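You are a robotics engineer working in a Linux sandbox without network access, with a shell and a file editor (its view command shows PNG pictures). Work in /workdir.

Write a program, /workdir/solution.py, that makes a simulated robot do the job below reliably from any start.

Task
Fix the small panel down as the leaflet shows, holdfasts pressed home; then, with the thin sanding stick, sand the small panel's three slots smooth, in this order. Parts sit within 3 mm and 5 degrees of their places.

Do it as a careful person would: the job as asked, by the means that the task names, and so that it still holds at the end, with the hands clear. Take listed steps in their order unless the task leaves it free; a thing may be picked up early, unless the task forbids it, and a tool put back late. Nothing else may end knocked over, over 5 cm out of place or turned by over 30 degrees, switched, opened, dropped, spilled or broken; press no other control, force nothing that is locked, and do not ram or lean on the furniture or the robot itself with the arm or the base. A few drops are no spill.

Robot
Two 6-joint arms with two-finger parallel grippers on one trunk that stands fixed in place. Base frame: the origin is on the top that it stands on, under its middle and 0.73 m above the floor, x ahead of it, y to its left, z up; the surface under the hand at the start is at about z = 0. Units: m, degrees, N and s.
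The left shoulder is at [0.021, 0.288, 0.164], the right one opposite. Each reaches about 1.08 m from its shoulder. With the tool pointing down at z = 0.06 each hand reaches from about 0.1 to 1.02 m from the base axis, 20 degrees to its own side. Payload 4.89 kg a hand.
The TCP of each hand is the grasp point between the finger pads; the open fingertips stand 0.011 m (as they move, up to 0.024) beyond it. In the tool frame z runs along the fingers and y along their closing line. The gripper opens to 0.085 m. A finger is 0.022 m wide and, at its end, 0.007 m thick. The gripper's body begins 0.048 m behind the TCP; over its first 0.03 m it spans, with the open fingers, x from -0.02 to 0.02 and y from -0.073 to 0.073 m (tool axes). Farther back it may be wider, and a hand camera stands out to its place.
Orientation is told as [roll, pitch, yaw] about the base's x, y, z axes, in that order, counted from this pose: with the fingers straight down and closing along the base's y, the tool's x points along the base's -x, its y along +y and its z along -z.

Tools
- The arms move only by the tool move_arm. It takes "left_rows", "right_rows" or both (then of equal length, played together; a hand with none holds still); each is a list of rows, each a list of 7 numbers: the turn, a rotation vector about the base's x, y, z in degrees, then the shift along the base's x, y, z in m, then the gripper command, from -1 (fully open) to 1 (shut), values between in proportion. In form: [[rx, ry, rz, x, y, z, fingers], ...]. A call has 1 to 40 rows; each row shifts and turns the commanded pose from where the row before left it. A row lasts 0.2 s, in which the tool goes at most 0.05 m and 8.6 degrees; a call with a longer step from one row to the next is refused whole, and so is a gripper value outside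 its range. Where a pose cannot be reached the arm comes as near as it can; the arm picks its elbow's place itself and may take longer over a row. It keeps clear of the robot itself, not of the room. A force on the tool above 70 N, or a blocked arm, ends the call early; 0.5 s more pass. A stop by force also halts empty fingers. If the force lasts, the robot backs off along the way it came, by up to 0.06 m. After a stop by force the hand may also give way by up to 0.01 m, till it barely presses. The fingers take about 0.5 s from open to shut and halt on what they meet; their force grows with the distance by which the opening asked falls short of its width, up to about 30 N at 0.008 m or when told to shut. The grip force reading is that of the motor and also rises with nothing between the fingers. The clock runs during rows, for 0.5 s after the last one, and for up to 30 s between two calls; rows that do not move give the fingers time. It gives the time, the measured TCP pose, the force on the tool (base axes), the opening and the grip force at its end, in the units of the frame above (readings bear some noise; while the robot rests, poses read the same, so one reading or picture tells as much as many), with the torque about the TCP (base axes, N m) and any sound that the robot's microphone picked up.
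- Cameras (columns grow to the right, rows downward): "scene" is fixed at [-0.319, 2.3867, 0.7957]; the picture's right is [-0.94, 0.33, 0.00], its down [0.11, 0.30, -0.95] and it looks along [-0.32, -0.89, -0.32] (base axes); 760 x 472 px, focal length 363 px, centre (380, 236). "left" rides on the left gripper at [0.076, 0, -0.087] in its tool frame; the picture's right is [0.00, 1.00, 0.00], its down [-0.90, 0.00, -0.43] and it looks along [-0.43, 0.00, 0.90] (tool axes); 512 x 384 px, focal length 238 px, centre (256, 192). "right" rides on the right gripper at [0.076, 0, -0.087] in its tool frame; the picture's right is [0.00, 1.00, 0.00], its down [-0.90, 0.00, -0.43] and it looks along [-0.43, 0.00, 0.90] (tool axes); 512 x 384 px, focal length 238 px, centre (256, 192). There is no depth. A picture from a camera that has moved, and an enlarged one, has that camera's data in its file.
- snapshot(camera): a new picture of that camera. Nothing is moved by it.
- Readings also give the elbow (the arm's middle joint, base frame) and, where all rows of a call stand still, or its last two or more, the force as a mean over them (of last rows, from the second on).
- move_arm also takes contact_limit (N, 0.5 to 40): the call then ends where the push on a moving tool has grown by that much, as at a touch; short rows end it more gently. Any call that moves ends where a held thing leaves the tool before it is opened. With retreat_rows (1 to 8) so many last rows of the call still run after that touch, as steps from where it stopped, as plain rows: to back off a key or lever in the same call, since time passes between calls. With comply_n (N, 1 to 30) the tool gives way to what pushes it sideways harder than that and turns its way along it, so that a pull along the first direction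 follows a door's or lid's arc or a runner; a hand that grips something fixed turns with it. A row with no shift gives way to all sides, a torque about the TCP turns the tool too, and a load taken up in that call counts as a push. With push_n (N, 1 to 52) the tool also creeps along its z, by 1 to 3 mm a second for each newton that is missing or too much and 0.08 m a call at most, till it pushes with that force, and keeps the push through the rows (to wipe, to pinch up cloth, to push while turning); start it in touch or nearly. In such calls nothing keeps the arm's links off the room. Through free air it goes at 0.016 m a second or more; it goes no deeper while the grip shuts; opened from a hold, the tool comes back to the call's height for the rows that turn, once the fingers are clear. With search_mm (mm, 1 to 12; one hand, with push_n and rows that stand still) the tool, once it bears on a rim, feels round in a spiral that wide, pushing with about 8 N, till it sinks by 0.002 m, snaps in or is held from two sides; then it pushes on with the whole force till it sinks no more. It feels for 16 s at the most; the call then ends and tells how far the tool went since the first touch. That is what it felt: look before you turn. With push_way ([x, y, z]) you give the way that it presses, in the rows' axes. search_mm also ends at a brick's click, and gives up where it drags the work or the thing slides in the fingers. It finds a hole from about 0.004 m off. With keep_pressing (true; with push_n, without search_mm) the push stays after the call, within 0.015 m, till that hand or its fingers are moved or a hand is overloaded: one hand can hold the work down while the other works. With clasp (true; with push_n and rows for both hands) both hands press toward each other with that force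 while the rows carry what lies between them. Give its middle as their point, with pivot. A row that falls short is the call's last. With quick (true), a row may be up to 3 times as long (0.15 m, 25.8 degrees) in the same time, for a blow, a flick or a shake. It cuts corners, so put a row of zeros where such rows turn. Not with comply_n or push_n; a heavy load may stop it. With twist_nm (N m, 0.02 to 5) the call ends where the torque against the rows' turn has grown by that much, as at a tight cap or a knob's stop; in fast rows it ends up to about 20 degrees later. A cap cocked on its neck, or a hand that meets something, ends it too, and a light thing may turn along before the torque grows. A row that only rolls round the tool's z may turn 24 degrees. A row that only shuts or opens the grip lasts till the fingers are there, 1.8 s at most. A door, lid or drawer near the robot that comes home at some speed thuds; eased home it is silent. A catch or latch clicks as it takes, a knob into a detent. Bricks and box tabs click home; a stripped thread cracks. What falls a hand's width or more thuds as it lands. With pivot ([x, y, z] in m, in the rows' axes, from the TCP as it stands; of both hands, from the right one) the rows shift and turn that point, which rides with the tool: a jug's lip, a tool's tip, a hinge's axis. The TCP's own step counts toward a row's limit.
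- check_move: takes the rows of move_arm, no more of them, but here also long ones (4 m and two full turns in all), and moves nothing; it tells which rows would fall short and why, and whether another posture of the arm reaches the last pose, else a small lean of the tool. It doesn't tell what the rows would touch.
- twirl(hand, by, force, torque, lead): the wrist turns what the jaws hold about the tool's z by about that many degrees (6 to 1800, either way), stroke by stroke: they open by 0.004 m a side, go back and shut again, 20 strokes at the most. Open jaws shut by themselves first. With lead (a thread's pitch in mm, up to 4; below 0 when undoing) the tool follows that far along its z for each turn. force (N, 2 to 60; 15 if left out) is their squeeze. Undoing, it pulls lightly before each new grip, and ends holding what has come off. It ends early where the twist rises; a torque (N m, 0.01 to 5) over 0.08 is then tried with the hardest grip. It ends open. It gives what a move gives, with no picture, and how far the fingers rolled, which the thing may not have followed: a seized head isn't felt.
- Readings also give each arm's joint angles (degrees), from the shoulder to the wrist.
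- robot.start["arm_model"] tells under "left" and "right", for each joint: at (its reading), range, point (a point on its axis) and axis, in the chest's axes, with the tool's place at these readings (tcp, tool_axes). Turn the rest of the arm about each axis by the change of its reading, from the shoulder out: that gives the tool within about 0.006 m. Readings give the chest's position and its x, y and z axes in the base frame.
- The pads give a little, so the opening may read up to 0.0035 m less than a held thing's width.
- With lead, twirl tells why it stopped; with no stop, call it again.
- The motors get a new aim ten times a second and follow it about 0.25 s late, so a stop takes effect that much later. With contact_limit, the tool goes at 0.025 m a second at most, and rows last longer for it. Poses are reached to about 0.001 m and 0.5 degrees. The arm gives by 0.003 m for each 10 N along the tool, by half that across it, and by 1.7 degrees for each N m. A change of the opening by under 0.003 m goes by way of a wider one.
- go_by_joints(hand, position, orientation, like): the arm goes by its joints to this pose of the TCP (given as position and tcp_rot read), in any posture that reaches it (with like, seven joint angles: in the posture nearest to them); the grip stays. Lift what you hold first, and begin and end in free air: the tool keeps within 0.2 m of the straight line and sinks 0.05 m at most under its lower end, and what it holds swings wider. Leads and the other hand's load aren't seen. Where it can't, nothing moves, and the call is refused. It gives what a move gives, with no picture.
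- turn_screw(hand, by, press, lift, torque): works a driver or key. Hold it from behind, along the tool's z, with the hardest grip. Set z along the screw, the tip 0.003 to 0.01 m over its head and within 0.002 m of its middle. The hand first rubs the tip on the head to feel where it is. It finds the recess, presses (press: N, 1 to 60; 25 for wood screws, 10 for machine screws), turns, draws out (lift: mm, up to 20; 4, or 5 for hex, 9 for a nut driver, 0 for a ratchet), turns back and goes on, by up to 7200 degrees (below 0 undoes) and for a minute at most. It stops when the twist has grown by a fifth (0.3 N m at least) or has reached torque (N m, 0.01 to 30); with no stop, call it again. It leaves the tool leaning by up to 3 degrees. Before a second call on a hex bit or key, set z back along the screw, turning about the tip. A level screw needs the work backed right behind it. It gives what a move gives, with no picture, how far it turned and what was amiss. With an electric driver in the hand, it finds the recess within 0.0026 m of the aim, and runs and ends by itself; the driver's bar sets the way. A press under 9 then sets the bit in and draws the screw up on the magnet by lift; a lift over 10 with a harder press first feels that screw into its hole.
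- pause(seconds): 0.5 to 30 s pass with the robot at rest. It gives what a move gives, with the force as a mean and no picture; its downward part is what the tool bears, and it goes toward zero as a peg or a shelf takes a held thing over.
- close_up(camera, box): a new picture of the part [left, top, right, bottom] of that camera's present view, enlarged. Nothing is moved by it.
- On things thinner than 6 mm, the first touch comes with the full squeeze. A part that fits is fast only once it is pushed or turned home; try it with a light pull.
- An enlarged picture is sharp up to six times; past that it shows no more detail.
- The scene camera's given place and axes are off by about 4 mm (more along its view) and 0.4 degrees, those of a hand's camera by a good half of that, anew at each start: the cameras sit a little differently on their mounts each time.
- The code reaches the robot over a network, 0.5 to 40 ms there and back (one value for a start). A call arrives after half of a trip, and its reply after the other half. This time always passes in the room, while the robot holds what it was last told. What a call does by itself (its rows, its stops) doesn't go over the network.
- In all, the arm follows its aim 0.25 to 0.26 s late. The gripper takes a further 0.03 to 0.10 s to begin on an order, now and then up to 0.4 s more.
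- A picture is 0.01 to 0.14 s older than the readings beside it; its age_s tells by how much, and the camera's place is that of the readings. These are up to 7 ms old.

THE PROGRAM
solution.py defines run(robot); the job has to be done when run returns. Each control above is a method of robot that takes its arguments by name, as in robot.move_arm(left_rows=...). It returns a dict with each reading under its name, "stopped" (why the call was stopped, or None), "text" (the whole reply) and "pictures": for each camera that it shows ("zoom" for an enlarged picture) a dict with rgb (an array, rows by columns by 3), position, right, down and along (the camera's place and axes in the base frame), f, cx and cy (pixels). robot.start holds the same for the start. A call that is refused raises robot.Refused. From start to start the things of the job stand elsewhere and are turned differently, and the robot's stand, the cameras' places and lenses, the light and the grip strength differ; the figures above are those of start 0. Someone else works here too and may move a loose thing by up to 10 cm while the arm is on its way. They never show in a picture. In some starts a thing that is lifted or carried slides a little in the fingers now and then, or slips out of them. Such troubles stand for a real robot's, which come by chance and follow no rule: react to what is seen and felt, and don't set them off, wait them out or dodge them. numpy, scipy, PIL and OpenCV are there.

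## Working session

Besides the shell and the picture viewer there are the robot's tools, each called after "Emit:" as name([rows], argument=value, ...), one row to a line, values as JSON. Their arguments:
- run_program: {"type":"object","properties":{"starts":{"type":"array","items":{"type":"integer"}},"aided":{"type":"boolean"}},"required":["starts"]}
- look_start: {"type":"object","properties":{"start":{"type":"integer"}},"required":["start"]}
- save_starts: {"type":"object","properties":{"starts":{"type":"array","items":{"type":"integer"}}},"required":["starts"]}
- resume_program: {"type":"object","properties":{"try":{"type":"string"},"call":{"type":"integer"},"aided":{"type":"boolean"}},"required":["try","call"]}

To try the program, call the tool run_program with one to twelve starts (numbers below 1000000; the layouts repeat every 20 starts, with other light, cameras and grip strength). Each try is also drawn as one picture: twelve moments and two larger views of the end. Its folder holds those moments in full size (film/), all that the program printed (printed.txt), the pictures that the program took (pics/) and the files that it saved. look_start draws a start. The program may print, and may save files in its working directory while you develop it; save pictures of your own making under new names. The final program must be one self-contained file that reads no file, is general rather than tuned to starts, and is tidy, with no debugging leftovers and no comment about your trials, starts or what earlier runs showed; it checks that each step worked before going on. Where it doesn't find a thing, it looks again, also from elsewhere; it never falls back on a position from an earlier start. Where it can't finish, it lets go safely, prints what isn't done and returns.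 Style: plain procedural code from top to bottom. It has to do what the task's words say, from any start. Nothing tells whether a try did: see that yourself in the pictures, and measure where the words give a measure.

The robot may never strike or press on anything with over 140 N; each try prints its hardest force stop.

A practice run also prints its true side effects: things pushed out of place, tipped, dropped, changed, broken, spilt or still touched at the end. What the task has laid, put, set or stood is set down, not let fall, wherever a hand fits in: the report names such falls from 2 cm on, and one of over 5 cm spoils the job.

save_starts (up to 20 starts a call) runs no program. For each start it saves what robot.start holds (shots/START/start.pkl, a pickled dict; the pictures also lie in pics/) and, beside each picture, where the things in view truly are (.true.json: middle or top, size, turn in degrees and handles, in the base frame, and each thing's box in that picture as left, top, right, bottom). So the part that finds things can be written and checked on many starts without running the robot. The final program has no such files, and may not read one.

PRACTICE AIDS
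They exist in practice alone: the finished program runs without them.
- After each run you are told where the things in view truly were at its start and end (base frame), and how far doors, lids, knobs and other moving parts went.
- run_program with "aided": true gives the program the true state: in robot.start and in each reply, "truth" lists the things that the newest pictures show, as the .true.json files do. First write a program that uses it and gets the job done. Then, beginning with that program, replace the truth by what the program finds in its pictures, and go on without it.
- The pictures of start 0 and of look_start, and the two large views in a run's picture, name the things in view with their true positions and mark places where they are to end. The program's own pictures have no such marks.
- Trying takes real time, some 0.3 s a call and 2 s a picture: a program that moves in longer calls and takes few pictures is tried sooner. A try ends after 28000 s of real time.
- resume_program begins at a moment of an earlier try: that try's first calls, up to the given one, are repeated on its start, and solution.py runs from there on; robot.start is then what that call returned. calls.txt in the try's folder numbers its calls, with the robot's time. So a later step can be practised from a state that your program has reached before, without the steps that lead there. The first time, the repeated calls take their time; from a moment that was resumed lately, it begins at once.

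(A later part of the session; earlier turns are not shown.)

```bash
cd /workdir; cat src/2_arm.py
```

```text
# ---------------------------------------------------------------- the robot's own shape

OPEN = 0.085
WALL_X = 0.745
CAMERA_AT = np.array([0.076, 0.0, -0.087])


def fingertip(width):
    """How far the fingertips stand beyond the TCP at this opening."""
    return np.sqrt(0.0575 ** 2 - (width / 2 - 0.0055) ** 2) - 0.033


def chain(start, end, radius, count):
    return np.column_stack([np.linspace(start, end, count), np.full(count, radius)])


def gripper_balls(width):
    """Balls (x, y, z, radius) that fill the gripper, in the tool frame."""
    tip, half = fingertip(width), width / 2
    balls = [chain((0, 0, -0.115), (0, 0, -0.19), 0.04, 4), chain((0, -0.015, -0.071), (0, 0.015, -0.071), 0.023, 3),
             [[-0.042, 0, -0.102, 0.025], [0.081, 0, -0.098, 0.021], [0.052, 0, -0.115, 0.012]]]
    for s in (-1, 1):
        pad = s * (half + 0.004)
        balls += [chain((x, pad, tip - 0.004), (x, pad, tip - 0.034), 0.004, 6) for x in (-0.007, 0, 0.007)]
        balls += [chain((0, s * (half + 0.007), tip - 0.012), (0, s * (half + 0.007), tip - 0.034), 0.007, 3),
                  chain((0, s * (half + 0.016), tip - 0.05), (0, s * (0.046 + half / 4), -0.078), 0.017, 4),
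                  chain((0, s * (half + 0.008), tip - 0.055), (0, s * 0.013, -0.078), 0.018, 3)]
    return np.vstack(balls)


def arm_plane(hand, position, along):
    """Wrist centre, the arm's forward and inward directions and the axis of its second wrist joint."""
    wrist = position - 0.242 * along
    out = (wrist - S["shoulder"][hand])[:2]
    bearing = np.arctan2(out[1], out[0]) + SIDE[hand] * np.arcsin(0.134 / max(np.linalg.norm(out), 0.135))
    forward = np.array([np.cos(bearing), np.sin(bearing), 0])
    inward = SIDE[hand] * np.array([np.sin(bearing), -np.cos(bearing), 0])
    return wrist, forward, inward, SIDE[hand] * unit(np.cross(inward, along))


def wrist_roll(hand, pose):
    """The last joint's angle at this tool pose."""
    axis = arm_plane(hand, pose[:3, 3], pose[:3, 2])[3]
    return SIDE[hand] * np.degrees(np.arctan2(-axis @ pose[:3, 1], -axis @ pose[:3, 0]))


def pose_with_roll(hand, position, along, roll):
    axis = arm_plane(hand, position, along)[3]
    pose = shift(*position)
    pose[:3, :3] = np.column_stack([-axis, np.cross(axis, along), along])
    return pose @ turn(z=-SIDE[hand] * roll)


def arm_balls(hand, pose, width):
    """Balls that fill the hand and forearm, balls that fill the rest, and whether the joints allow the pose."""
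    along, shoulder = pose[:3, 2], S["shoulder"][hand]
    wrist, forward, inward, axis = arm_plane(hand, pose[:3, 3], along)
    second = wrist - 0.1 * axis
    first = second - 0.127 * inward
    out, up = (first - shoulder) @ forward, first[2] - shoulder[2]
    bend = np.arccos(np.clip((out ** 2 + up ** 2 - 0.425 ** 2 - 0.392 ** 2) / (2 * 0.425 * 0.392), -1, 1))
    lean = np.arctan2(out, up) - np.arctan2(0.392 * np.sin(bend), 0.425 + 0.392 * np.cos(bend))
    elbow = shoulder + 0.425 * (np.sin(lean) * forward + [0, 0, np.cos(lean)])
    nod = np.degrees(lean + bend + np.arctan2(axis[2], axis @ forward))
    allowed = (15 < np.degrees(bend) < 161 and -60 < nod < 265 and abs(along @ inward) < 0.94
               and abs(wrist_roll(hand, pose)) < 173 and np.linalg.norm((wrist - shoulder)[:2]) > 0.17)
    gripper = gripper_balls(width)
    gripper[:, :3] = apply(pose, gripper[:, :3])
    outer = np.vstack([gripper, chain(wrist + 0.03 * along, wrist - 0.03 * along, 0.044, 3),
                       chain(second - 0.025 * axis, wrist, 0.043, 5), chain(first - 0.02 * inward, second, 0.044, 6),
                       chain(first, elbow, 0.042, 12)])
    cap = [[*(shoulder + 0.19 * inward + 0.04 * (np.cos(a) * forward + [0, 0, np.sin(a)])), 0.026] for a in np.arange(10) * np.pi / 5]
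    inner = np.vstack([chain(shoulder * [1, 1, 0], shoulder, 0.07, 4), cap,
                       chain(shoulder, shoulder + 0.16 * inward, 0.064, 5),
                       chain(shoulder + 0.138 * inward, elbow + 0.138 * inward, 0.052, 11),
                       chain(elbow, elbow + 0.16 * inward, 0.06, 5)])
    return outer, inner, allowed


MAST = chain((0, 0, 0), (-0.04, 0, 0.9), 0.05, 20)


def gap(balls, others):
    return (np.linalg.norm(balls[:, None, :3] - others[:, :3], axis=2) - balls[:, 3:] - others[:, 3]).min()


def room_around(balls, ignore):
    """The least distance from these balls to the things on the bench and to the wall."""
    room = WALL_X - (balls[:, 0] + balls[:, 3]).max()
    for name, pose in S["things"].items():
        near = balls[np.linalg.norm(balls[:, :3] - pose[:3, 3], axis=1) < 0.45]
        if name not in ignore and len(near):
            room = min(room, (depth_outside(kind_of(name), apply(inverse(pose), near[:, :3])) - near[:, 3]).min())
    return room


def robot_balls(hand):
    return np.vstack(arm_balls(hand, tool_pose(hand), grip_width(hand))[:2])


def clearance(hand, pose, width, ignore=(), load=None, other=None):
    """The least distance that an arm and its load (name, pose in the hand) would keep from everything.
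    The places of fingers and load are known better than the arm's, so their distances count for more."""
    outer, inner, allowed = arm_balls(hand, pose, width)
    if not allowed:
        return -1.0
    other = robot_balls(OTHER[hand]) if other is None else other
    fingers, bulky = outer[outer[:, 3] < 0.01], outer[outer[:, 3] > 0.01]
    room = min(3 * room_around(fingers, ignore), room_around(bulky, ignore), (bulky[:, 2] - bulky[:, 3]).min(),
               gap(bulky[:-6], inner) - 0.01, gap(bulky, MAST), gap(np.vstack([bulky, inner]), other) - 0.01)
    if load:
        points = apply(pose @ load[1], SKIN[kind_of(load[0])])
        points = np.column_stack([points, np.zeros(len(points))])
        room = min(room, 2 * room_around(points, ignore), 2 * points[:, 2].min(),
                   gap(points[::3], np.vstack([inner, MAST, other[other[:, 3] > 0.01]])) - 0.01)
    return room


# ---------------------------------------------------------------- moving

class Trouble(Exception):
    """A step did not go as it should."""


def call(control, **arguments):
    try:
        reply = getattr(S["robot"], control)(**arguments)
    except S["robot"].Refused as why:
        raise Trouble(f"the robot refused a call: {why}")
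    if "left_position" in reply:
        S["now"] = reply
    return reply


def tool_pose(hand):
    pose = shift(*S["now"][hand + "_position"])
    pose[:3, :3] = Rotation.from_euler("xyz", S["now"][hand + "_tcp_rot"], degrees=True).as_matrix()
    return pose @ DOWN


def grip_width(hand):
    return S["now"][hand + "_grip_width"]


def force(hand):
    return np.array(S["now"][hand + "_contact_force"])


def rows_through(hand, start, poses):
    fingers = 1 - S["opening"][hand] / (OPEN / 2)
    return [[*map(float, np.concatenate(difference(a, b))), fingers] for a, b in zip([start] + poses, poses)]


def play(hand, poses, rest=0, **options):
    """Takes the tool through these poses, one row each, then rests for some rows."""
    rows = rows_through(hand, tool_pose(hand), poses + poses[-1:] * rest)
    for first in range(0, len(rows), 40):
        reply = call("move_arm", **{hand + "_rows": rows[first:first + 40]}, **options)
        log("   ", hand, len(rows), options, tool_pose(hand)[:3, 3], "F", force(hand), "w", grip_width(hand), [line for line in reply["text"].split("\n") if not line.startswith(("clock", "left", "right", "chest"))] or "")
        if reply["stopped"]:
            break
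    return reply


def line(start, goal, step=0.02):
    """Poses along the straight way from start to goal."""
    angle, way = difference(start, goal)
    count = int(max(np.linalg.norm(way) / step, np.linalg.norm(angle) / 5)) + 1
    return [shift(*(start[:3, 3] + way * t)) @ turn(*(angle * t)) @ shift(*-start[:3, 3]) @ start
            for t in np.arange(1, count + 1) / count]


def sweep(hand, start, goal):
    """Poses along the straight way from start to goal, with the wrist turning within its range."""
    rolls = wrist_roll(hand, start), wrist_roll(hand, goal)
    for count in range(1, 200):
        poses = [pose_with_roll(hand, (1 - t) * start[:3, 3] + t * goal[:3, 3],
                                unit((1 - t) * start[:3, 2] + t * goal[:3, 2]), (1 - t) * rolls[0] + t * rolls[1])
                 for t in np.arange(1, count + 1) / count]
        if all(np.less(apart(a, b), (0.035, 7.5)).all() for a, b in zip([start] + poses, poses)):
            return poses
    return None


def set_opening(hand, width):
    S["opening"][hand] = width
    play(hand, [tool_pose(hand)], rest=3)
    return grip_width(hand)


def settle(hand, goal, tolerance=0.0005):
    """A short straight move, corrected until the readings agree with the goal."""
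    for _ in range(4):
        reply = play(hand, line(tool_pose(hand), goal), rest=2)
        if reply["stopped"] or np.less(apart(tool_pose(hand), goal), (tolerance, 0.25)).all():
            break
    return reply


def raised(pose, height):
    return shift(z=max(height - pose[2, 3], 0)) @ pose


def routes(hand, start, goal):
    """Ways from start to goal, the low and direct ones first."""
    roll = (wrist_roll(hand, start) + wrist_roll(hand, goal)) / 2
    middle = (start[1, 3] + goal[1, 3]) / 2
    for via in (None, (0.34, middle), (0.42, middle), (0.38, start[1, 3]), (0.36, 0.3 * SIDE[hand]), (0.25, 0.0)):
        for height in (0, 0.13, 0.17, 0.22, 0.28, 0.34, 0.41):
            stops = [start, raised(start, height), raised(goal, height), goal]
            if via:
                place = np.array([*via, max(height, (start[2, 3] + goal[2, 3]) / 2)])
                stops.insert(2, pose_with_roll(hand, place, np.array([0, 0, -1.0]), roll))
            legs = [sweep(hand, a, b) for a, b in zip(stops, stops[1:]) if not np.allclose(a, b)]
            if None not in legs:
                yield sum(legs, []) or [goal]


def within_reach(hand, poses):
    rows = rows_through(hand, tool_pose(hand), poses[::-(len(poses) // 40 + 1)][::-1])
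    return hand + " hand would fall short" not in call("check_move", **{hand + "_rows": rows})


def travel(hand, goal):
    """Takes a hand to a pose by a way that keeps clear of everything."""
    start, other = tool_pose(hand), robot_balls(OTHER[hand])

    def room(pose):
        return clearance(hand, pose, grip_width(hand), load=S["load"][hand], other=other)

    ends = [(end, room(end)) for end in (start, goal)]
    for margin, growth in ((0.03, 0.25), (0.015, 0.1), (0.005, 0.03)):
        for poses in routes(hand, start, goal):
            if all(room(pose) > min([margin] + [there - 0.003 + growth * apart(pose, end)[0] for end, there in ends])
                   for pose in poses) and within_reach(hand, poses):
                log("travel", hand, goal[:3, 3], "margin", margin, "rows", len(poses), "top", max(p[2, 3] for p in poses), "ends", ends[0][1], ends[1][1])
                stopped = play(hand, poses, rest=2)["stopped"]
                if stopped or not np.less(apart(tool_pose(hand), goal), (0.012, 4)).all():
                    raise Trouble(f"the {hand} hand did not get through: {stopped or 'it fell short'}")
                return
    raise Trouble(f"the {hand} hand has no free way")
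```

```bash
cd /workdir; cat src/3_vision.py; cat src/4_survey.py
```

```text
# ---------------------------------------------------------------- pictures

# For each kind: weights on log red, green and blue that make it stand out, and its usual contrast in them.
# Only differences within one picture are used, so exposure and colour cast drop out.
TINTS = {"board": ((0, 2, -1), 0.45), "block": ((1, -1.6, 0.6), 0.11), "panel": ((1, 0, -1), 0.4),
         "holdfast": ((-1.5, 0, 0.5), 0.55), "stick": ((1, 0, -1), 0.25), "stand": ((0.5, 0.5, 0), 0.5),
         "leaflet": ((0, 0, 1), 0.25)}
# Dark round marks on a thing: x, y, z, radius.
MARKS = {"board": [(x, y, 0.0005, 0.0041) for x, y in SCREWS] + [(x, y, 0, 0.0077) for x, y in HOLES],
         "stand": [(x, y, STAND_HEIGHT, 0.0085) for x, y in STAND_HOLES[1:]]}


def camera_frame(hand, raw):
    """A picture's camera pose. Its place is taken from the tool's reading, which is the truer one."""
    pose = shift(*apply(tool_pose(hand), CAMERA_AT))
    pose[:3, :3] = Rotation.from_matrix(np.column_stack([raw["right"], raw["down"], raw["along"]])).as_matrix()
    return pose


def camera_pose(picture):
    return picture["given"] @ S["mount"][picture["hand"]]


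def project(picture, points, camera=None):
    local = apply(inverse(camera_pose(picture) if camera is None else camera), points)
    return local[..., :2] / np.maximum(local[..., 2:], 0.005) * picture["f"] + picture["centre"]


def sample(image, pixels):
    pixels = np.asarray(pixels, np.float32)
    return cv2.remap(image, pixels[..., 0], pixels[..., 1], cv2.INTER_LINEAR, borderValue=0)


def prepare(hand, raw):
    """A picture's log colours and camera, and a mask of the pixels that the robot does not fill."""
    picture = {"hand": hand, "given": camera_frame(hand, raw), "f": raw["f"], "centre": np.array([raw["cx"], raw["cy"]]) - 0.5,
               "log": np.log(cv2.GaussianBlur(raw["rgb"].astype(np.float32), (0, 0), 0.6) + 8)}
    height, width = raw["rgb"].shape[:2]
    pixels = np.dstack(np.meshgrid(np.arange(1.5, width, 4), np.arange(1.5, height, 4)))
    rays = np.dstack([(pixels - picture["centre"]) / raw["f"], np.ones(pixels.shape[:2])])
    rays /= np.linalg.norm(rays, axis=2, keepdims=True)
    balls = np.vstack([robot_balls(h) for h in HANDS] + [MAST])
    centres = apply(inverse(camera_pose(picture)), balls[:, :3])
    tangents = (centres ** 2).sum(1) - (balls[:, 3] + 0.0015) ** 2
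    ahead = (tangents > 0) & (centres[:, 2] > 0.015)
    free = ~(rays @ centres[ahead].T > np.sqrt(tangents[ahead])).any(2)
    picture["free"] = cv2.resize(free.astype(np.float32), (width, height))
    return picture


def look(hand, points=None):
    """A picture from a hand's camera, enlarged to the given points if there are any."""
    if points is not None:
        lens = S["lens"][hand]
        pixels = project(lens, points, tool_pose(hand) @ lens["on tool"])
        low, high = np.clip([pixels.min(0), pixels.max(0)], 0, 2 * lens["centre"])
        size = np.array([4, 3]) * int(max(((high - low + 12) / [4, 3]).max(), 22))
        if size[0] < 1.7 * lens["centre"][0]:
            corner = np.clip((low + high - size) / 2, 0, 2 * lens["centre"] - size).astype(int)
            reply = call("close_up", camera=hand, box=[*map(int, corner), *map(int, corner + size)])
            return prepare(hand, reply["pictures"]["zoom"])
    return prepare(hand, call("snapshot", camera=hand)["pictures"][hand])


def corners(name, pose, margin=0.012):
    points = np.vstack(PARTS[kind_of(name)])
    return apply(pose, box(*zip(points.min(0) - margin, points.max(0) + margin)))


# ---------------------------------------------------------------- fitting a shape to pictures

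def outline(kind, pose, picture, spacing=6.0):
    """Points of a thing's outline in a picture (in its own frame) and the outward directions in the picture."""
    points, normals, hulls = [], [], []
    for part in PARTS[kind][:1 if kind == "board" else None]:
        pixels = project(picture, apply(pose, part))
        hull = cv2.convexHull(pixels.astype(np.float32), returnPoints=False)[:, 0]
        edges = pixels[np.roll(hull, -1)] - pixels[hull]
        lengths = np.linalg.norm(edges, axis=1)
        outward = edges[:, ::-1] * [1, -1] / np.maximum(lengths, 1e-9)[:, None]
        hulls.append((outward, (outward * pixels[hull]).sum(1)))
        ends = np.cumsum(lengths)
        places = np.linspace(0, ends[-1], int(min(ends[-1] / spacing, 250)) + 1, endpoint=False) + 0.5
        edge = np.searchsorted(ends, places) % len(hull)
        share = 1 - (ends[edge] - places)[:, None] / np.maximum(lengths[edge, None], 1e-9)
        points.append((1 - share) * part[hull[edge]] + share * part[np.roll(hull, -1)[edge]])
        normals.append(outward[edge])
    points, normals = np.vstack(points), np.vstack(normals)
    beyond = project(picture, apply(pose, points)) + 3 * normals
    bare = np.all([(beyond @ outward.T - offsets).max(1) > 1 for outward, offsets in hulls], axis=0) & (kind != "stand")
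    points, normals = [points[bare]], [normals[bare]]
    angles = np.arange(16) * np.pi / 8
    for x, y, z, radius in MARKS.get(kind, ()):
        points.append(np.column_stack([x + radius * np.cos(angles), y + radius * np.sin(angles), np.full(16, z)]))
        pixels = project(picture, apply(pose, points[-1]))
        inward = (np.roll(pixels, 1, axis=0) - np.roll(pixels, -1, axis=0))[:, ::-1] * [-1, 1]
        normals.append(inward / np.linalg.norm(inward, axis=1, keepdims=True))
    return np.vstack(points), np.vstack(normals)


def hidden(name, points, eye):
    """Which points another thing hides from the eye."""
    behind = np.zeros(len(points), bool)
    for other, pose in S["things"].items():
        if other != name and kind_of(other) != "holdfast":
            for faces in FACES[kind_of(other)]:
                near, far = (apply(inverse(pose), p) @ faces[:, :3].T + faces[:, 3] + 0.002 for p in (points, eye))
                cut = near / (near - far + 1e-12)
                behind |= np.where(far < near, cut, 0).max(1).clip(0.01) < np.where(far > near, cut, 1).min(1).clip(max=1)
    return behind


def find_edges(name, pose, picture, reach):
    """Looks across the expected outline for the thing's edge. Gives the outline points that are in view,
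    their directions, the edge pixels, whether each is a clear edge, and metres per pixel."""
    kind = kind_of(name)
    points, normals = outline(kind, pose, picture)
    world = apply(pose, points)
    pixels, scale = project(picture, world), apply(inverse(camera_pose(picture)), world)[:, 2] / picture["f"]
    if not len(points):
        return points, normals, pixels, np.zeros(0, bool), scale
    seen = (sample(picture["free"], pixels[:, None] + [[-4], [0], [4]] * normals[:, None]).min(1) > 0.99) & (scale > 0)
    seen &= ~hidden(name, world, camera_pose(picture)[:3, 3])
    points, normals, pixels, scale = points[seen], normals[seen], pixels[seen], scale[seen]
    if not len(points):
        return points, normals, pixels, np.zeros(0, bool), scale
    span = np.clip(reach / scale, 2.0, 40.0)[:, None]
    steps = np.arange(-int(span.max()) - 4, int(span.max()) + 4.1, 0.5)
    across = pixels[:, None] + steps[:, None] * normals[:, None]
    colours = np.mean([sample(picture["log"], across + side * normals[:, None, ::-1] * [1, -1]) for side in (-1.2, 0, 1.2)], 0)
    weights, contrast = TINTS[kind]
    tint = colours @ np.array(weights) / contrast
    fall = -gaussian_filter1d(tint, 3.0, axis=1, order=1) * 8
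    sharp = np.linalg.norm(gaussian_filter1d(np.exp(colours), 1.6, axis=1, order=1), axis=2)
    usable = (abs(steps) <= span) & (sample(picture["free"], across) > 0.99)
    merit = np.clip(fall, 0, 0.6) * sharp * usable
    peak = np.clip((merit * (1.3 - abs(steps) / span)).argmax(1), 1, len(steps) - 2)
    rows = np.arange(len(points))
    before, top, after = (sharp[rows, peak + k] for k in (-1, 0, 1))
    offset = steps[peak] + np.clip(0.25 * (after - before) / np.maximum(2 * top - before - after, 1e-6), -0.5, 0.5)
    return points, normals, pixels + offset[:, None] * normals, (fall[rows, peak] > 0.25) & (merit[rows, peak] > 0), scale


def nudge(numbers):
    return shift(*numbers[3:6]) @ turn(*numbers[:3])


def fit(name, pose, pictures, give, reach=0.008, pivot=None, calibrate=False):
    """Moves a pose until the thing's outline lies on the edges in the pictures. give tells how freely it may
    turn about and shift along the axes of pivot. Returns the pose and the share of the outline that agrees."""
    pivot = shift(*corners(name, pose).mean(0)) if pivot is None else pivot
    start, mounts = inverse(pivot) @ pose, dict(S["mount"])
    give = np.concatenate([give] + [[0.5] * 3 + [0.004] * 3] * (2 * calibrate) + [[0.3]])  # last: blur, in pixels
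    numbers = np.zeros(len(give))

    def misses(scaled):
        moved = pivot @ nudge(scaled * give) @ start
        errors = [scaled * 0.6]
        for picture, (points, normals, edges, clear, _) in zip(pictures, found):
            camera = picture["given"] @ mounts[picture["hand"]]
            if calibrate:
                camera = camera @ nudge((scaled * give)[6 + 6 * HANDS.index(picture["hand"]):])
            miss = ((project(picture, apply(moved, points[clear]), camera) - edges[clear]) * normals[clear]).sum(1)
            miss += scaled[-1] * give[-1]
            errors.append(np.sign(miss) * np.sqrt(np.log1p((miss / softness) ** 2)) * softness)
        return np.concatenate(errors)

    for share, softness in ((1.0, 4.0), (0.6, 2.0), (0.3, 1.0), (0.15, 0.6)):
        found = [find_edges(name, pose, picture, reach * share) for picture in pictures]
        numbers = least_squares(misses, numbers, max_nfev=12).x
        pose = pivot @ nudge(numbers * give) @ start
        for k, hand in enumerate(HANDS[:2 * calibrate]):
            S["mount"][hand] = mounts[hand] @ nudge((numbers * give)[6 + 6 * k:])
    return pose, agreement(name, pose, pictures)


def agreement(name, pose, pictures):
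    """The share of a thing's outline, as far as it is in view, that lies on clear edges."""
    good, places = [], []
    for picture in pictures:
        points, _, edges, clear, scale = find_edges(name, pose, picture, 0.0025)
        miss = np.linalg.norm(edges - project(picture, apply(pose, points)), axis=1)
        good.append(clear & (miss < np.maximum(1.2, 0.001 / scale)))
        places.append(points)
    good, hook = np.concatenate(good), np.vstack(places)[:, 0] < -0.01
    if kind_of(name) == "holdfast" and hook.sum() > 8:
        return np.sqrt(good[hook].mean() * good[~hook].sum() / ((~hook).sum() + 4))
    return good.sum() / (len(good) + 8)


def lip_outward(pose, pictures):
    """Of a block's two possible poses, the one whose lip lies on the sharper edges."""
    rim = np.vstack([np.linspace((-0.036, 0.012, 0.05), (0.036, 0.012, 0.05), 12),
                     np.linspace((-0.036, 0.0155, 0.064), (0.036, 0.0155, 0.064), 12)]
                    + [np.linspace((x, 0.014, 0.056), (x, 0.021, 0.056), 6) for x in (-0.042, 0.042)])
    choices, scores = (pose, pose @ turn(z=180)), np.zeros(2)
    for picture in pictures:
        sight = unit(camera_pose(picture)[:3, 3] - pose[:3, 3])
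        pixels = np.array([project(picture, apply(choice, rim)) for choice in choices])
        slopes = cv2.dilate(np.linalg.norm(np.gradient(picture["log"][..., 0]), axis=0), np.ones((3, 3)))
        seen = sample(picture["free"], pixels).min(0) > 0.99
        scores += (np.minimum(sample(slopes, pixels), 0.15) * seen).sum(1) * (1 - (sight @ pose[:3, 1]) ** 2) ** 12
    return choices[scores.argmax()]


ON_BENCH = (0.01, 0.01, 10, 0.02, 0.02, 0.00001)
ANY_WAY = (8, 8, 10, 0.02, 0.02, 0.008)


# ---------------------------------------------------------------- searching the bench

CELL = 0.003
MAP_X, MAP_Y = np.arange(-0.09, 0.81, CELL), np.arange(-0.99, 0.75, CELL)


def plan_view(kind, pictures, height):
    """How the kind's tint stands out on a level plane, averaged over the pictures that see each place."""
    places = np.dstack([*np.meshgrid(MAP_X, MAP_Y, indexing="ij"), np.full((len(MAP_X), len(MAP_Y)), height)])
    weights, contrast = TINTS[kind]
    total, count = np.zeros(places.shape[:2], np.float32), np.zeros(places.shape[:2], np.float32)
    for picture in pictures:
        pixels = project(picture, places)
        sight = places - camera_pose(picture)[:3, 3]
        weight = (sample(picture["free"], pixels) > 0.99) * (sight[..., 2] ** 2 / (sight ** 2).sum(2)) ** 6
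        tint = picture["log"] @ np.float32(weights) / contrast
        tint -= np.median(tint[picture["free"] > 0.99])
        total += weight * sample(tint if kind == "stand" else np.maximum(tint, 0), pixels)
        count += weight
    return np.where(count > 0.003, total / np.maximum(count, 1e-6), np.nan).astype(np.float32)


def probes(kind, rest):
    """Pairs of places just inside and just outside the outline of a thing at rest, seen from above."""
    if kind == "leaflet":
        return [((-0.087, y), (-0.106, y)) for y in np.linspace(-0.2, 0.2, 24)]
    above = {"hand": "left", "given": shift(z=10) @ turn(x=180) @ inverse(S["mount"]["left"]), "f": 1e4, "centre": np.zeros(2)}
    points, normals = outline(kind, rest, above, {"board": 30, "panel": 30, "block": 14}.get(kind, 9))
    inner, outer = {"holdfast": (0.005, 0.007), "stand": (0.005, 0.008)}.get(kind, (0.006, 0.008))
    return [(point - inner * normal, point + outer * normal) for point, normal in zip(apply(rest, points)[:, :2], normals * [1, -1])]


def search(kind, pictures, rest, height, headings, count):
    """The likeliest poses of a thing that rests in the given way with its outline at the given height."""
    view, margin = plan_view(kind, pictures, height), 75
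    padded = np.pad(view, margin, constant_values=np.nan)
    best, best_heading = np.zeros(view.shape, np.float32), np.zeros(view.shape)
    pairs = np.array(probes(kind, rest))
    for angle in headings:
        score = np.zeros(view.shape, np.float32)
        for pair in np.rint(pairs @ turn(z=angle)[:2, :2].T / CELL).astype(int) + margin:
            inside, outside = (padded[i:i + view.shape[0], j:j + view.shape[1]] for i, j in pair)
            score += np.fmax(np.minimum(inside - outside, 1), -0.1)
        best_heading[score > best] = angle
        best = np.maximum(best, score)
    if kind not in ("board", "leaflet"):
        best[:, abs(MAP_Y - S["things"]["board"][1, 3]) > 0.68] = 0
    poses = []
    for _ in range(count):
        i, j = np.unravel_index(best.argmax(), best.shape)
        poses.append((best[i, j] / len(pairs), shift(MAP_X[i], MAP_Y[j]) @ turn(z=best_heading[i, j]) @ rest))
        best[max(i - 8, 0):i + 9, max(j - 8, 0):j + 9] = 0
    return poses


def lying(height):
    """The two ways in which a holdfast lies on a level top."""
    return [(shift(z=height + 0.008) @ turn(x=side) @ shift(0.02, 0, -0.06), height + 0.008, range(0, 360, 5)) for side in (90, -90)]


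# For each kind: how many there may be, the least agreement, and its ways to rest with outline height and headings.
SOUGHT = {"board": (1, 0.5, [(shift(z=BOARD_HEIGHT), BOARD_HEIGHT, range(-30, 31, 3))]),
          "leaflet": (2, 0.45, [(np.eye(4), 0.0, range(-30, 31, 3))]),
          "stand": (1, 0.5, [(np.eye(4), STAND_HEIGHT, range(0, 360, 4))]),
          "panel": (1, 0.55, [(np.eye(4), PANEL_HEIGHT, range(0, 180, 3))]),
          "block": (2, 0.5, [(np.eye(4), BLOCK_HEIGHT, range(0, 180, 5))]),
          "holdfast": (2, 0.6, lying(0) + lying(BOARD_HEIGHT))}


def fit_stick(stand, pictures):
    foot = stand @ shift(*STAND_HOLES[0], 0.008)
    return max((fit("stick", foot @ turn(z=angle), pictures, (1, 1, 15, 0.002, 0.002, 0.0005), pivot=foot)
                for angle in (0, 45, 90, 135)), key=lambda result: result[1])


def overlap(kind, pose, other_kind, other_pose):
    """How deep a thing would stand inside another."""
    points = SKIN[kind] if kind in SKIN else np.vstack([PARTS[kind][0], PARTS[kind][0].mean(0)])
    return -depth_outside(other_kind, apply(inverse(other_pose) @ pose, points)).min()


def taken(kind, pose, depth):
    return any(overlap(kind, pose, kind_of(name), there) > depth for name, there in S["things"].items())


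def find(kind, pictures):
    """Seeks the things of a kind that aren't known yet. Tells whether all are known then."""
    wanted, least, rests = SOUGHT[kind]
    missing = [name for name in [kind, kind + " 2"][:wanted] if name not in S["things"]]
    if not missing:
        return True
    guesses = sorted((guess for rest in rests for guess in search(kind, pictures, *rest, 14)), key=lambda guess: -guess[0])
    guesses = [pose for score, pose in guesses if not taken(kind, pose, 0.018)]
    results = []
    for pose in guesses[:8 if kind in ("holdfast", "leaflet") else 4]:
        pose, share = fit(missing[0], pose, pictures, ANY_WAY if kind == "holdfast" else ON_BENCH)
        if kind == "stand":
            share = np.sqrt(share * fit_stick(pose, pictures)[1])
        results.append((share, pose))
    for share, pose in sorted(results, key=lambda result: -result[0]):
        log("  guess", kind, round(share, 2), taken(kind, pose, 0.004), corners(kind, pose).mean(0))
        if missing and share > least and not taken(kind, pose, 0.004):
            S["things"][missing.pop(0)] = lip_outward(pose, pictures) if kind == "block" else pose
            if kind == "stand":
                S["things"]["stick"] = fit_stick(pose, pictures)[0]
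    return not missing


# ---------------------------------------------------------------- looking about

def gaze(target, distance, yaw=0.0, slant=0.0):
    """The tool pose whose camera looks at a point from a distance, clear of the fingers."""
    return (shift(*target) @ turn(z=yaw) @ turn(y=slant) @ shift(z=distance)
            @ turn(y=11) @ DOWN @ shift(*-CAMERA_AT))


def parking(hand):
    return gaze((0.34, 0.48 * SIDE[hand], 0), 0.5)


def park(hand):
    S["opening"][hand] = S["opening"][hand] if S["load"][hand] else OPEN
    if apart(tool_pose(hand), parking(hand))[0] > 0.02:
        travel(hand, parking(hand))


def view_from(hand, pose, points=None):
    park(OTHER[hand])
    travel(hand, pose)
    return look(hand, points)


# Places from above which the bench is searched: a first round, and a second for what that did not find.
ROUNDS = [[("left", 0.36, 0.42, 0), ("left", 0.24, 0.12, 0), ("left", 0.5, 0.08, 0), ("right", 0.45, -0.45, 0),
           ("right", 0.27, -0.33, 0), ("right", 0.19, -0.1, 0), ("right", 0.5, -0.17, 0)],
          [("right", 0.58, -0.33, 40), ("right", 0.36, -0.2, -40), ("right", 0.3, -0.55, -60), ("left", 0.17, 0.0, 0),
           ("left", 0.38, 0.2, 40), ("left", 0.55, 0.32, -40), ("left", 0.27, 0.5, 60)]]


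def overview(places):
    return [view_from(hand, gaze((x, y, 0), 0.5, yaw)) for hand, x, y, yaw in places]


def calibrate(pictures):
    """Measures the board and how both cameras sit on their mounts, from several sides."""
    board = S["things"]["board"]
    close = [view_from(hand, gaze(board[:3, 3], 0.38, yaw, slant), corners("board", board))
             for hand in ("right", "left") for yaw, slant in ((-70, -22), (0, 12), (70, -22))]
    for _ in range(2):
        board, share = fit("board", board, pictures + close, ON_BENCH, calibrate=True)
    log("board", board[:3, 3], heading(board), share, [difference(np.eye(4), S["mount"][h]) for h in HANDS])
    if share < SOUGHT["board"][1]:
        raise Trouble("the board could not be measured")
    S["things"]["board"], S["calibrated"] = board, True
    return close


def confirm(pictures):
    """Forgets the loose things that the pictures no longer show in their places."""
    for name in [name for name in S["things"] if kind_of(name) in ("stand", "panel", "block", "holdfast")]:
        if name not in S["placed"]:
            pose, share = fit(name, S["things"][name], pictures, ANY_WAY if kind_of(name) == "holdfast" else ON_BENCH)
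            log("confirm", name, round(share, 2))
            S["things"][name] = pose
            if share < SOUGHT[kind_of(name)][1] + 0.05:
                del S["things"][name]


def survey():
    """Finds everything on the bench."""
    pictures = []
    for places in ROUNDS:
        pictures += overview(places)
        if not find("board", pictures):
            continue
        if not S["calibrated"]:
            find("leaflet", pictures)
            calibrate(pictures)
        confirm(pictures)
        if all([find(kind, pictures) for kind in ("stand", "panel", "block", "holdfast")]):
            log("things", [(n, p[:3, 3].round(4), round(heading(p), 1)) for n, p in S["things"].items()])
            return
    missing = [kind for kind, (count, _, _) in SOUGHT.items()
               if kind != "leaflet" and sum(kind_of(name) == kind for name in S["things"]) < count]
    raise Trouble("not found: " + ", ".join(missing))


def begin(robot):
    start = robot.start
    S.update(robot=robot, now=start, things={}, placed=set(), calibrated=False, shoulder={}, lens={}, opening={}, load={}, mount={})
    for hand in HANDS:
        raw = start["pictures"][hand]
        S["shoulder"][hand] = np.add(start["arm_model"][hand]["point"][0], start["chest position"])
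        S["lens"][hand] = {"f": raw["f"], "centre": np.array([raw["cx"], raw["cy"]]),
                           "on tool": inverse(tool_pose(hand)) @ camera_frame(hand, raw)}
        S["opening"][hand], S["load"][hand], S["mount"][hand] = OPEN, None, np.eye(4)
    for hand in HANDS:
        play(hand, line(tool_pose(hand), raised(tool_pose(hand), 0.36)))


def watch(hand, points, views):
    """Takes a hand to the first of the views (distance, yaw, slant) from which it sees these points freely."""
    for view in views:
        pose = gaze(np.mean(points, axis=0), *view)
        if not hidden("", points, apply(pose, CAMERA_AT)).any() and clearance(hand, pose, OPEN) > 0.03:
            log("watch", hand, view)
            return travel(hand, pose)
    raise Trouble(f"the {hand} hand finds no place to look from")
```

```bash
cd /workdir; cat src/5_handling.py; cat src/6_job.py
```

```text
# ---------------------------------------------------------------- taking and setting down

HOVER = 0.09
WIDTH = {"block": 0.056, "panel": 0.044, "holdfast": 0.013, "stick": 0.015}


def grasps(name):
    """Ways to hold a thing: tool pose in its frame, opening beforehand, and how awkward each is."""
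    kind, pose = kind_of(name), S["things"][name]
    for flip, tilt in itertools.product((0, 180), (0, 15, -15, 30, -30, 45, -45, 58, -58)):
        hand = turn(z=flip) @ turn(y=tilt) @ DOWN
        corner = 0.011 * np.sin(np.radians(abs(tilt)))
        if kind == "block":
            for x, opening in itertools.product((0, 0.02, -0.02, 0.04, -0.04), (0.074, 0.064)):
                yield shift(x, 0, 0.047) @ hand, opening, abs(tilt) / 30 + abs(x) * 30 + (opening < 0.07)
        elif kind == "panel" and abs(tilt) <= 30:
            for y in (-0.033, 0.033):
                yield shift(0, y, 0.003 + corner) @ hand @ shift(z=-fingertip(WIDTH[kind])), 0.054, abs(tilt) / 15
        elif kind == "holdfast":
            across = unit(np.cross(pose[2, :3], [0, 0, 1]))
            level = np.eye(4)
            level[:3, :3] = np.column_stack([[0, 0, 1], across, np.cross([0, 0, 1], across)])
            for z, opening, lean in itertools.product((BALANCE, 0.066, 0.077, 0.058), (0.032, 0.022), (0, 10, -10)):
                tip = shift(z=z) @ level @ turn(x=lean) @ shift(z=corner - 0.0055 + abs(lean) / 5000)
                awkward = abs(tilt) / 15 + abs(z - BALANCE) * 200 + (opening < 0.03) + abs(lean) / 4
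                yield tip @ hand @ shift(z=-fingertip(WIDTH[kind])), opening, awkward
        elif kind == "stick" and abs(tilt) <= 30:
            yield shift(z=0.168) @ hand, 0.036, abs(tilt) / 5


def hover_over(pose):
    return pose @ shift(z=-HOVER)


def room_to_work(hand, pose, opening, ignore):
    """The room that an arm has at a pose and on its way there, with the other arm parked."""
    other = np.vstack(arm_balls(OTHER[hand], parking(OTHER[hand]), OPEN)[:2])
    room = np.inf
    for way in (np.eye(4), shift(z=-HOVER / 3), shift(z=-HOVER)):
        if room > 0:
            room = min(room, clearance(hand, pose @ way, opening, ignore, other=other))
    return min(room, clearance(hand, shift(z=0.06) @ pose, opening, ignore, other=other)) if room > 0 else room


def best_grasp(names, targets=(None,), hands=HANDS):
    """The roomiest way to take one of the things so that the hand can also bring it to one of the targets:
    name, hand, grasp, opening and target. None if there is no way."""
    best, best_score = None, -np.inf
    options = [(awkward, name, grasp, opening) for name in names for grasp, opening, awkward in grasps(name)]
    for awkward, name, grasp, opening in sorted(options, key=lambda option: option[0]):
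        if 0.02 - 0.004 * awkward < best_score:
            break
        pose = S["things"][name] @ grasp
        for hand in hands:
            room_here = room_to_work(hand, pose, opening, [name])
            for target in targets if room_here > 0.003 else ():
                room = room_here if target is None else min(room_here, room_to_work(hand, target @ grasp, opening, [name]))
                reach = np.linalg.norm(pose[:3, 3] - S["shoulder"][hand])
                strain = abs(wrist_roll(hand, pose)) / 1e5 + reach / 400 + max(reach - 0.68, 0) / 16
                score = min(room, 0.02) - 0.004 * awkward - strain
                if room > 0.003 and score > best_score:
                    best, best_score = (name, hand, grasp, opening, target), score
    log("grasp", best and (best[0], best[1], (S["things"][best[0]] @ best[2])[:3, 2], best[2][:3, 3], best[3]), best_score)
    return best


LEAST = {"block": 0.5, "panel": 0.45, "holdfast": 0.55, "stick": 0.5}
FREEDOM = {"block": ON_BENCH, "panel": ON_BENCH, "holdfast": (1.5, 1.5, 10, 0.02, 0.02, 0.002),
           "stick": (1, 1, 15, 0.01, 0.01, 0.0005)}
IN_HAND = (0.5, 6, 0.5, 0.008, 0.0005, 0.005)


def check_place(name, pictures):
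    """Measures a thing anew near where it was seen before."""
    pose, share = fit(name, S["things"][name], pictures, FREEDOM[kind_of(name)])
    log("check", name, round(share, 2), difference(S["things"][name], pose))
    if share < LEAST[kind_of(name)]:
        raise Trouble(f"the {kind_of(name)} is not where it was")
    S["things"][name] = pose
    return pose


def picture_of(hand, name):
    return look(hand, corners(name, S["things"][name], 0.02))


def load_pose(hand):
    return tool_pose(hand) @ S["load"][hand][1]


def guarded(hand, goal, limit=6.0):
    """Goes straight towards the goal until something is touched. Tells how much of the way is left."""
    play(hand, line(tool_pose(hand), goal, 0.005), rest=2, contact_limit=limit)
    return apart(tool_pose(hand), goal)[0]


def straight(hand, goal):
    stopped = play(hand, line(tool_pose(hand), goal, 0.012), rest=2)["stopped"]
    if stopped:
        raise Trouble(f"the {hand} hand was stopped: {stopped}")


def squeeze(hand, name, pose):
    """Shuts the fingers on a thing that has this pose, and checks that they hold it."""
    width = set_opening(hand, 0.0)
    if not -0.005 < width - WIDTH[kind_of(name)] < 0.004:
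        raise Trouble(f"the fingers did not get hold of the {kind_of(name)}")
    S["load"][hand] = name, inverse(tool_pose(hand)) @ pose
    S["things"].pop(name, None)


def measure_load(hand, pictures=(), give=IN_HAND):
    """Measures how a thing sits in the fingers, with the hand's own camera and any further pictures."""
    name, pose = S["load"][hand][0], load_pose(hand)
    pictures, pivot = [look(hand), *pictures], tool_pose(hand) @ shift(z=0.015)
    fitted, share = fit(name, pose, pictures, give, pivot=pivot)
    for swing in (10, -10, 20, -20) if share < 0.65 else ():
        other = fit(name, pivot @ turn(y=swing) @ inverse(pivot) @ pose, pictures, give, pivot=pivot)
        fitted, share = other if other[1] > share + 0.1 else (fitted, share)
    log("in hand", name, round(share, 2), difference(pose, fitted))
    if share < 0.35 or grip_width(hand) < WIDTH[kind_of(name)] - 0.005:
        raise Trouble(f"the {kind_of(name)} does not sit in the fingers as it should")
    S["load"][hand] = name, inverse(tool_pose(hand)) @ fitted


def picture_of_load(hand):
    """What the other hand's camera sees of this hand's load."""
    return look(OTHER[hand], corners(S["load"][hand][0], load_pose(hand), 0.015))


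def take(name, hand, grasp, opening):
    """Goes over a thing, measures it from close by, grips it and lifts it."""
    park(OTHER[hand])
    S["opening"][hand] = OPEN
    hover = hover_over(S["things"][name] @ grasp)
    pictures = []
    if kind_of(name) in ("holdfast", "stick"):
        lookout = max((shift(z=0.05) @ hover @ shift(y=side) for side in (-0.06, 0.06)), key=lambda pose: clearance(hand, pose, OPEN))
        travel(hand, lookout)
        pictures.append(picture_of(hand, name))
    travel(hand, hover)
    goal = check_place(name, pictures + [picture_of(hand, name)]) @ grasp
    set_opening(hand, opening)
    settle(hand, hover_over(goal))
    deeper = 0.004 * (kind_of(name) == "holdfast")  # a thin thing is gripped as deep as the fingers can go
    left = guarded(hand, goal @ shift(z=deeper), 4.0)
    if left > deeper + 0.0035:
        raise Trouble(f"the fingers touched something on their way to the {kind_of(name)}")
    settle(hand, tool_pose(hand) @ shift(z=-0.0012) if S["now"]["stopped"] else goal @ shift(z=deeper))
    share = fit(name, S["things"][name], [look(hand)], FREEDOM[kind_of(name)], 0.004)[1]
    log("before closing", share)
    if share < 0.35:
        raise Trouble(f"the {kind_of(name)} is not between the fingers")
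    S["lifted from"] = S["things"][name]
    squeeze(hand, name, S["things"][name])
    straight(hand, shift(z=0.05) @ tool_pose(hand))
    measure_load(hand)


def release(hand, opening):
    """Opens the fingers and draws the hand back along them."""
    if S["load"][hand]:
        S["things"][S["load"][hand][0]] = load_pose(hand)
    S["load"][hand] = None
    set_opening(hand, opening)
    straight(hand, hover_over(tool_pose(hand)))


def carry(hand, pose):
    travel(hand, pose @ inverse(S["load"][hand][1]))


def line_up(hand, pose):
    stopped = settle(hand, pose @ inverse(S["load"][hand][1]))["stopped"]
    if stopped:
        raise Trouble(f"the {hand} hand was stopped: {stopped}")


def lower(hand, target, height):
    """Lets the load down onto its seat from some height above. Tells how far above it the load stays."""
    line_up(hand, shift(z=height) @ target)
    guarded(hand, shift(z=-height - 0.004) @ tool_pose(hand), 10.0)
    log("lowered", difference(target, load_pose(hand)))
    return load_pose(hand)[2, 3] - target[2, 3]


HEAD_GRASP = shift(-0.004, 0, 0.12) @ DOWN
HEAD_OPENING = 0.034
BY_THE_HEAD = (0.7, 6, 5, 0.005, 0.0005, 0.005)


def meeting_place(giver):
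    """A pose for a holdfast at which the other hand can take it by its head: near, low and over bare bench."""
    taker, grasp = OTHER[giver], inverse(S["load"][giver][1])
    options = []
    for x, y, z, lean, spin in itertools.product((0.28, 0.35, 0.42), np.arange(-0.3, 0.31, 0.1), (0.15, 0.2, 0.26),
                                                 (0, 25, 50), range(0, 360, 30)):
        pose = shift(x, y, z) @ turn(x=-lean * SIDE[taker]) @ turn(z=spin) @ shift(z=-0.08)
        giving = pose @ grasp
        if giving[1, 2] * SIDE[giver] < -0.3 and giving[2, 2] < 0.05:
            rolls = wrist_roll(giver, giving), wrist_roll(taker, pose @ HEAD_GRASP), wrist_roll(giver, tool_pose(giver))
            bare = min(room_around(np.array([[x, y, 0.02, 0]]), ()), 0.07)
            effort = (abs(rolls[0] - rolls[2]) + abs(rolls[1])) / 3000 + abs(giving[0, 2]) / 20 + abs(lean - 25) / 1000
            options.append((z + effort + apart(giving, tool_pose(giver))[0] / 10 - 2 * bare, pose))
    for _, pose in sorted(options, key=lambda option: option[0]):
        ways = {giver: (pose @ grasp, WIDTH["holdfast"]), taker: (pose @ HEAD_GRASP, HEAD_OPENING)}
        balls = {hand: np.vstack(arm_balls(hand, *ways[hand])[:2]) for hand in HANDS}
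        if all(clearance(hand, hover_over(ways[hand][0]), OPEN, other=balls[OTHER[hand]]) > 0.025
               and clearance(hand, *ways[hand], other=balls[OTHER[hand]]) > 0.002
               and clearance(hand, *ways[hand], load=S["load"][hand], other=MAST) > 0.03 for hand in HANDS):
            log("meeting", pose[:3, 3], pose[:3, 2], pose[:3, 0])
            return pose
    raise Trouble("there is no place to pass the holdfast from hand to hand")


def hand_over(giver):
    """Passes a holdfast to the other hand, which takes it by its head. Gives that hand."""
    taker, name = OTHER[giver], S["load"][giver][0]
    carry(giver, meeting_place(giver))
    travel(taker, hover_over(load_pose(giver) @ HEAD_GRASP))
    measure_load(giver, [picture_of_load(giver)], (5, 6, 0.7, 0.008, 0.0007, 0.004))
    goal = load_pose(giver) @ HEAD_GRASP
    set_opening(taker, HEAD_OPENING)
    settle(taker, hover_over(goal))
    if guarded(taker, goal, 4.0) > 0.004:
        raise Trouble("the fingers touched something on their way to the holdfast's head")
    settle(taker, goal)
    squeeze(taker, name, load_pose(giver))
    S["load"][giver] = None
    release(giver, 0.05)
    set_opening(giver, OPEN)
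    measure_load(taker, [picture_of_load(taker)], BY_THE_HEAD)
    return taker


def free_spot(hand):
    """The nearest pose at which the hand can lay its load flat on bare bench, with room all round."""
    name, held = S["load"][hand]
    pose = load_pose(hand)
    if kind_of(name) == "holdfast":
        rest = lying(0)[int((S["lifted from"][2, 1]) < 0)][0]
    else:
        rest = np.eye(4)
    other = np.vstack(arm_balls(OTHER[hand], parking(OTHER[hand]), OPEN)[:2])
    options = []
    for x, y, angle in itertools.product(np.arange(0.2, 0.47, 0.04), np.arange(-0.48, 0.49, 0.04), range(0, 360, 30)):
        spot = shift(x, y) @ turn(z=angle) @ rest
        if abs(y - S["things"]["board"][1, 3]) < 0.48 and np.hypot(x - 0.06, abs(y) - 0.42) > 0.26:
            options.append((apart(pose, spot) @ np.array([1, 0.001]), spot))
    options.sort(key=lambda option: option[0])
    for wanted in (0.06, 0.035, 0.015):
        for _, spot in options:
            points = apply(spot, SKIN[kind_of(name)][::5])
            if (room_around(np.column_stack([points, np.zeros(len(points))]), ()) > wanted
                    and room_to_work(hand, spot @ inverse(held), WIDTH[kind_of(name)] + 0.02, ()) > wanted / 4):
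                return spot
    raise Trouble(f"there is no room to lay the {kind_of(name)} down")


def lay_down(hand):
    """Sets the load down on bare bench and lets go of it."""
    spot = free_spot(hand)
    log("lay down", spot[:3, 3])
    park(OTHER[hand])
    carry(hand, shift(z=0.1) @ spot)
    guarded(hand, shift(z=-0.106) @ tool_pose(hand))
    release(hand, grip_width(hand) + 0.016)


# ---------------------------------------------------------------- the job

def loose(kind):
    return [name for name in S["things"] if kind_of(name) == kind and name not in S["placed"]]


def seats(kind):
    """The poses in which a part may be put on the board."""
    board = S["things"]["board"]
    if kind == "block":
        poses = [board @ shift(WORK_X) @ turn(z=angle) @ shift(y=PINS[1][1]) for angle in (0, 180)]
    elif kind == "panel":
        poses = [board @ shift(WORK_X, 0, BLOCK_HEIGHT) @ turn(z=angle) for angle in (0, 180)]
    else:
        poses = [board @ shift(x, y, BLOCK_HEIGHT + PANEL_HEIGHT - PAD_HEIGHT) for x, y in HOLES]
    return [pose for pose in poses if all(apart(pose, S["things"][name])[0] > 0.02 for name in S["placed"])]


def set_part(kind):
    """Puts a block on its pins, or the panel on the blocks."""
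    choice = best_grasp(loose(kind), seats(kind))
    if not choice:
        raise Trouble(f"there is no way to grip the {kind}")
    name, hand, grasp, opening, target = choice
    take(name, hand, grasp, opening)
    carry(hand, shift(z=0.045) @ target)
    measure_load(hand)
    lower(hand, target, 0.028)
    r = play(hand, [tool_pose(hand)], rest=6, push_n=15, push_way=[0, 0, -1]); log('pushed', difference(target, load_pose(hand)))
    release(hand, opening)
    S["things"][name] = target
    set_opening(hand, OPEN)
    check_place(name, [picture_of(hand, name)])
    S["placed"].add(name)


def press_home(hand, name):
    """Presses on a holdfast's head with the shut fingertips, then tries it with a light pull."""
    pose = S["things"][name]
    top = shift(*apply(pose, (0, 0, SHANK_LENGTH + fingertip(0)))) @ turn(z=heading(pose)) @ DOWN
    set_opening(hand, 0.0)
    settle(hand, shift(z=0.012) @ top)
    if abs(guarded(hand, shift(z=-0.008) @ top, 4.0) - 0.008) > 0.005:
        raise Trouble("the fingertips did not meet the holdfast's head")
    play(hand, [tool_pose(hand)], rest=9, push_n=30)
    straight(hand, shift(z=0.015) @ tool_pose(hand))
    set_opening(hand, HEAD_OPENING)
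    guarded(hand, pose @ HEAD_GRASP)
    set_opening(hand, 0.0)
    fast = guarded(hand, shift(z=0.007) @ tool_pose(hand), 6.0) > 0.004
    if not fast:
        guarded(hand, shift(z=-0.01) @ tool_pose(hand), 10.0)
    release(hand, HEAD_OPENING)
    return fast


def set_holdfast():
    """Takes a holdfast up, stands it in its hole with the pad on the panel, and presses it home."""
    choice = best_grasp(loose("holdfast"))
    if not choice:
        raise Trouble("there is no way to grip the holdfast")
    name, giver, grasp, opening, _ = choice
    take(name, giver, grasp, opening)
    hand = hand_over(giver)
    target = min(seats("holdfast"), key=lambda pose: -SIDE[hand] * pose[1, 3])
    park(giver)
    carry(hand, shift(z=0.085) @ target)
    straight(hand, shift(z=-0.05) @ tool_pose(hand))
    watch(giver, apply(load_pose(hand), [[0, 0, 0], [0, 0, 0.08]]),
          [(distance, 90 * SIDE[giver] + yaw, slant) for slant in (55, 45, 35) for distance in (0.3, 0.38) for yaw in (0, -15, 15)])
    measure_load(hand, [picture_of_load(hand)], BY_THE_HEAD)
    line_up(hand, shift(z=0.03) @ target)
    measure_load(hand, [picture_of_load(hand)], BY_THE_HEAD)
    lower(hand, target, 0.028)
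    release(hand, HEAD_OPENING)
    check_place(name, [picture_of(giver, name), picture_of(hand, name)])
    if not (press_home(hand, name) or press_home(hand, name)):
        raise Trouble("the holdfast does not hold fast")
    check_place(name, [picture_of(giver, name), picture_of(hand, name)])
    log("seated", difference(target, S["things"][name]))
    S["placed"].add(name)


def recover():
    """Frees both hands and takes them up."""
    for hand in HANDS:
        if S["load"][hand] and grip_width(hand) > 0.006:
            lay_down(hand)
        S["load"][hand] = None
        if tool_pose(hand)[2, 3] < 0.2:
            set_opening(hand, min(grip_width(hand) + 0.01, OPEN))
            guarded(hand, hover_over(tool_pose(hand)), 15.0)
        set_opening(hand, OPEN)


def persist(step, *arguments):
    """Does a step; where it goes wrong, looks anew and tries again."""
    for attempt in range(4):
        try:
            if attempt:
                recover()
                survey()
            step(*arguments)
            return True
        except Trouble as why:
            print("Trouble:", why)
            log("TROUBLE", why)
    return False
```

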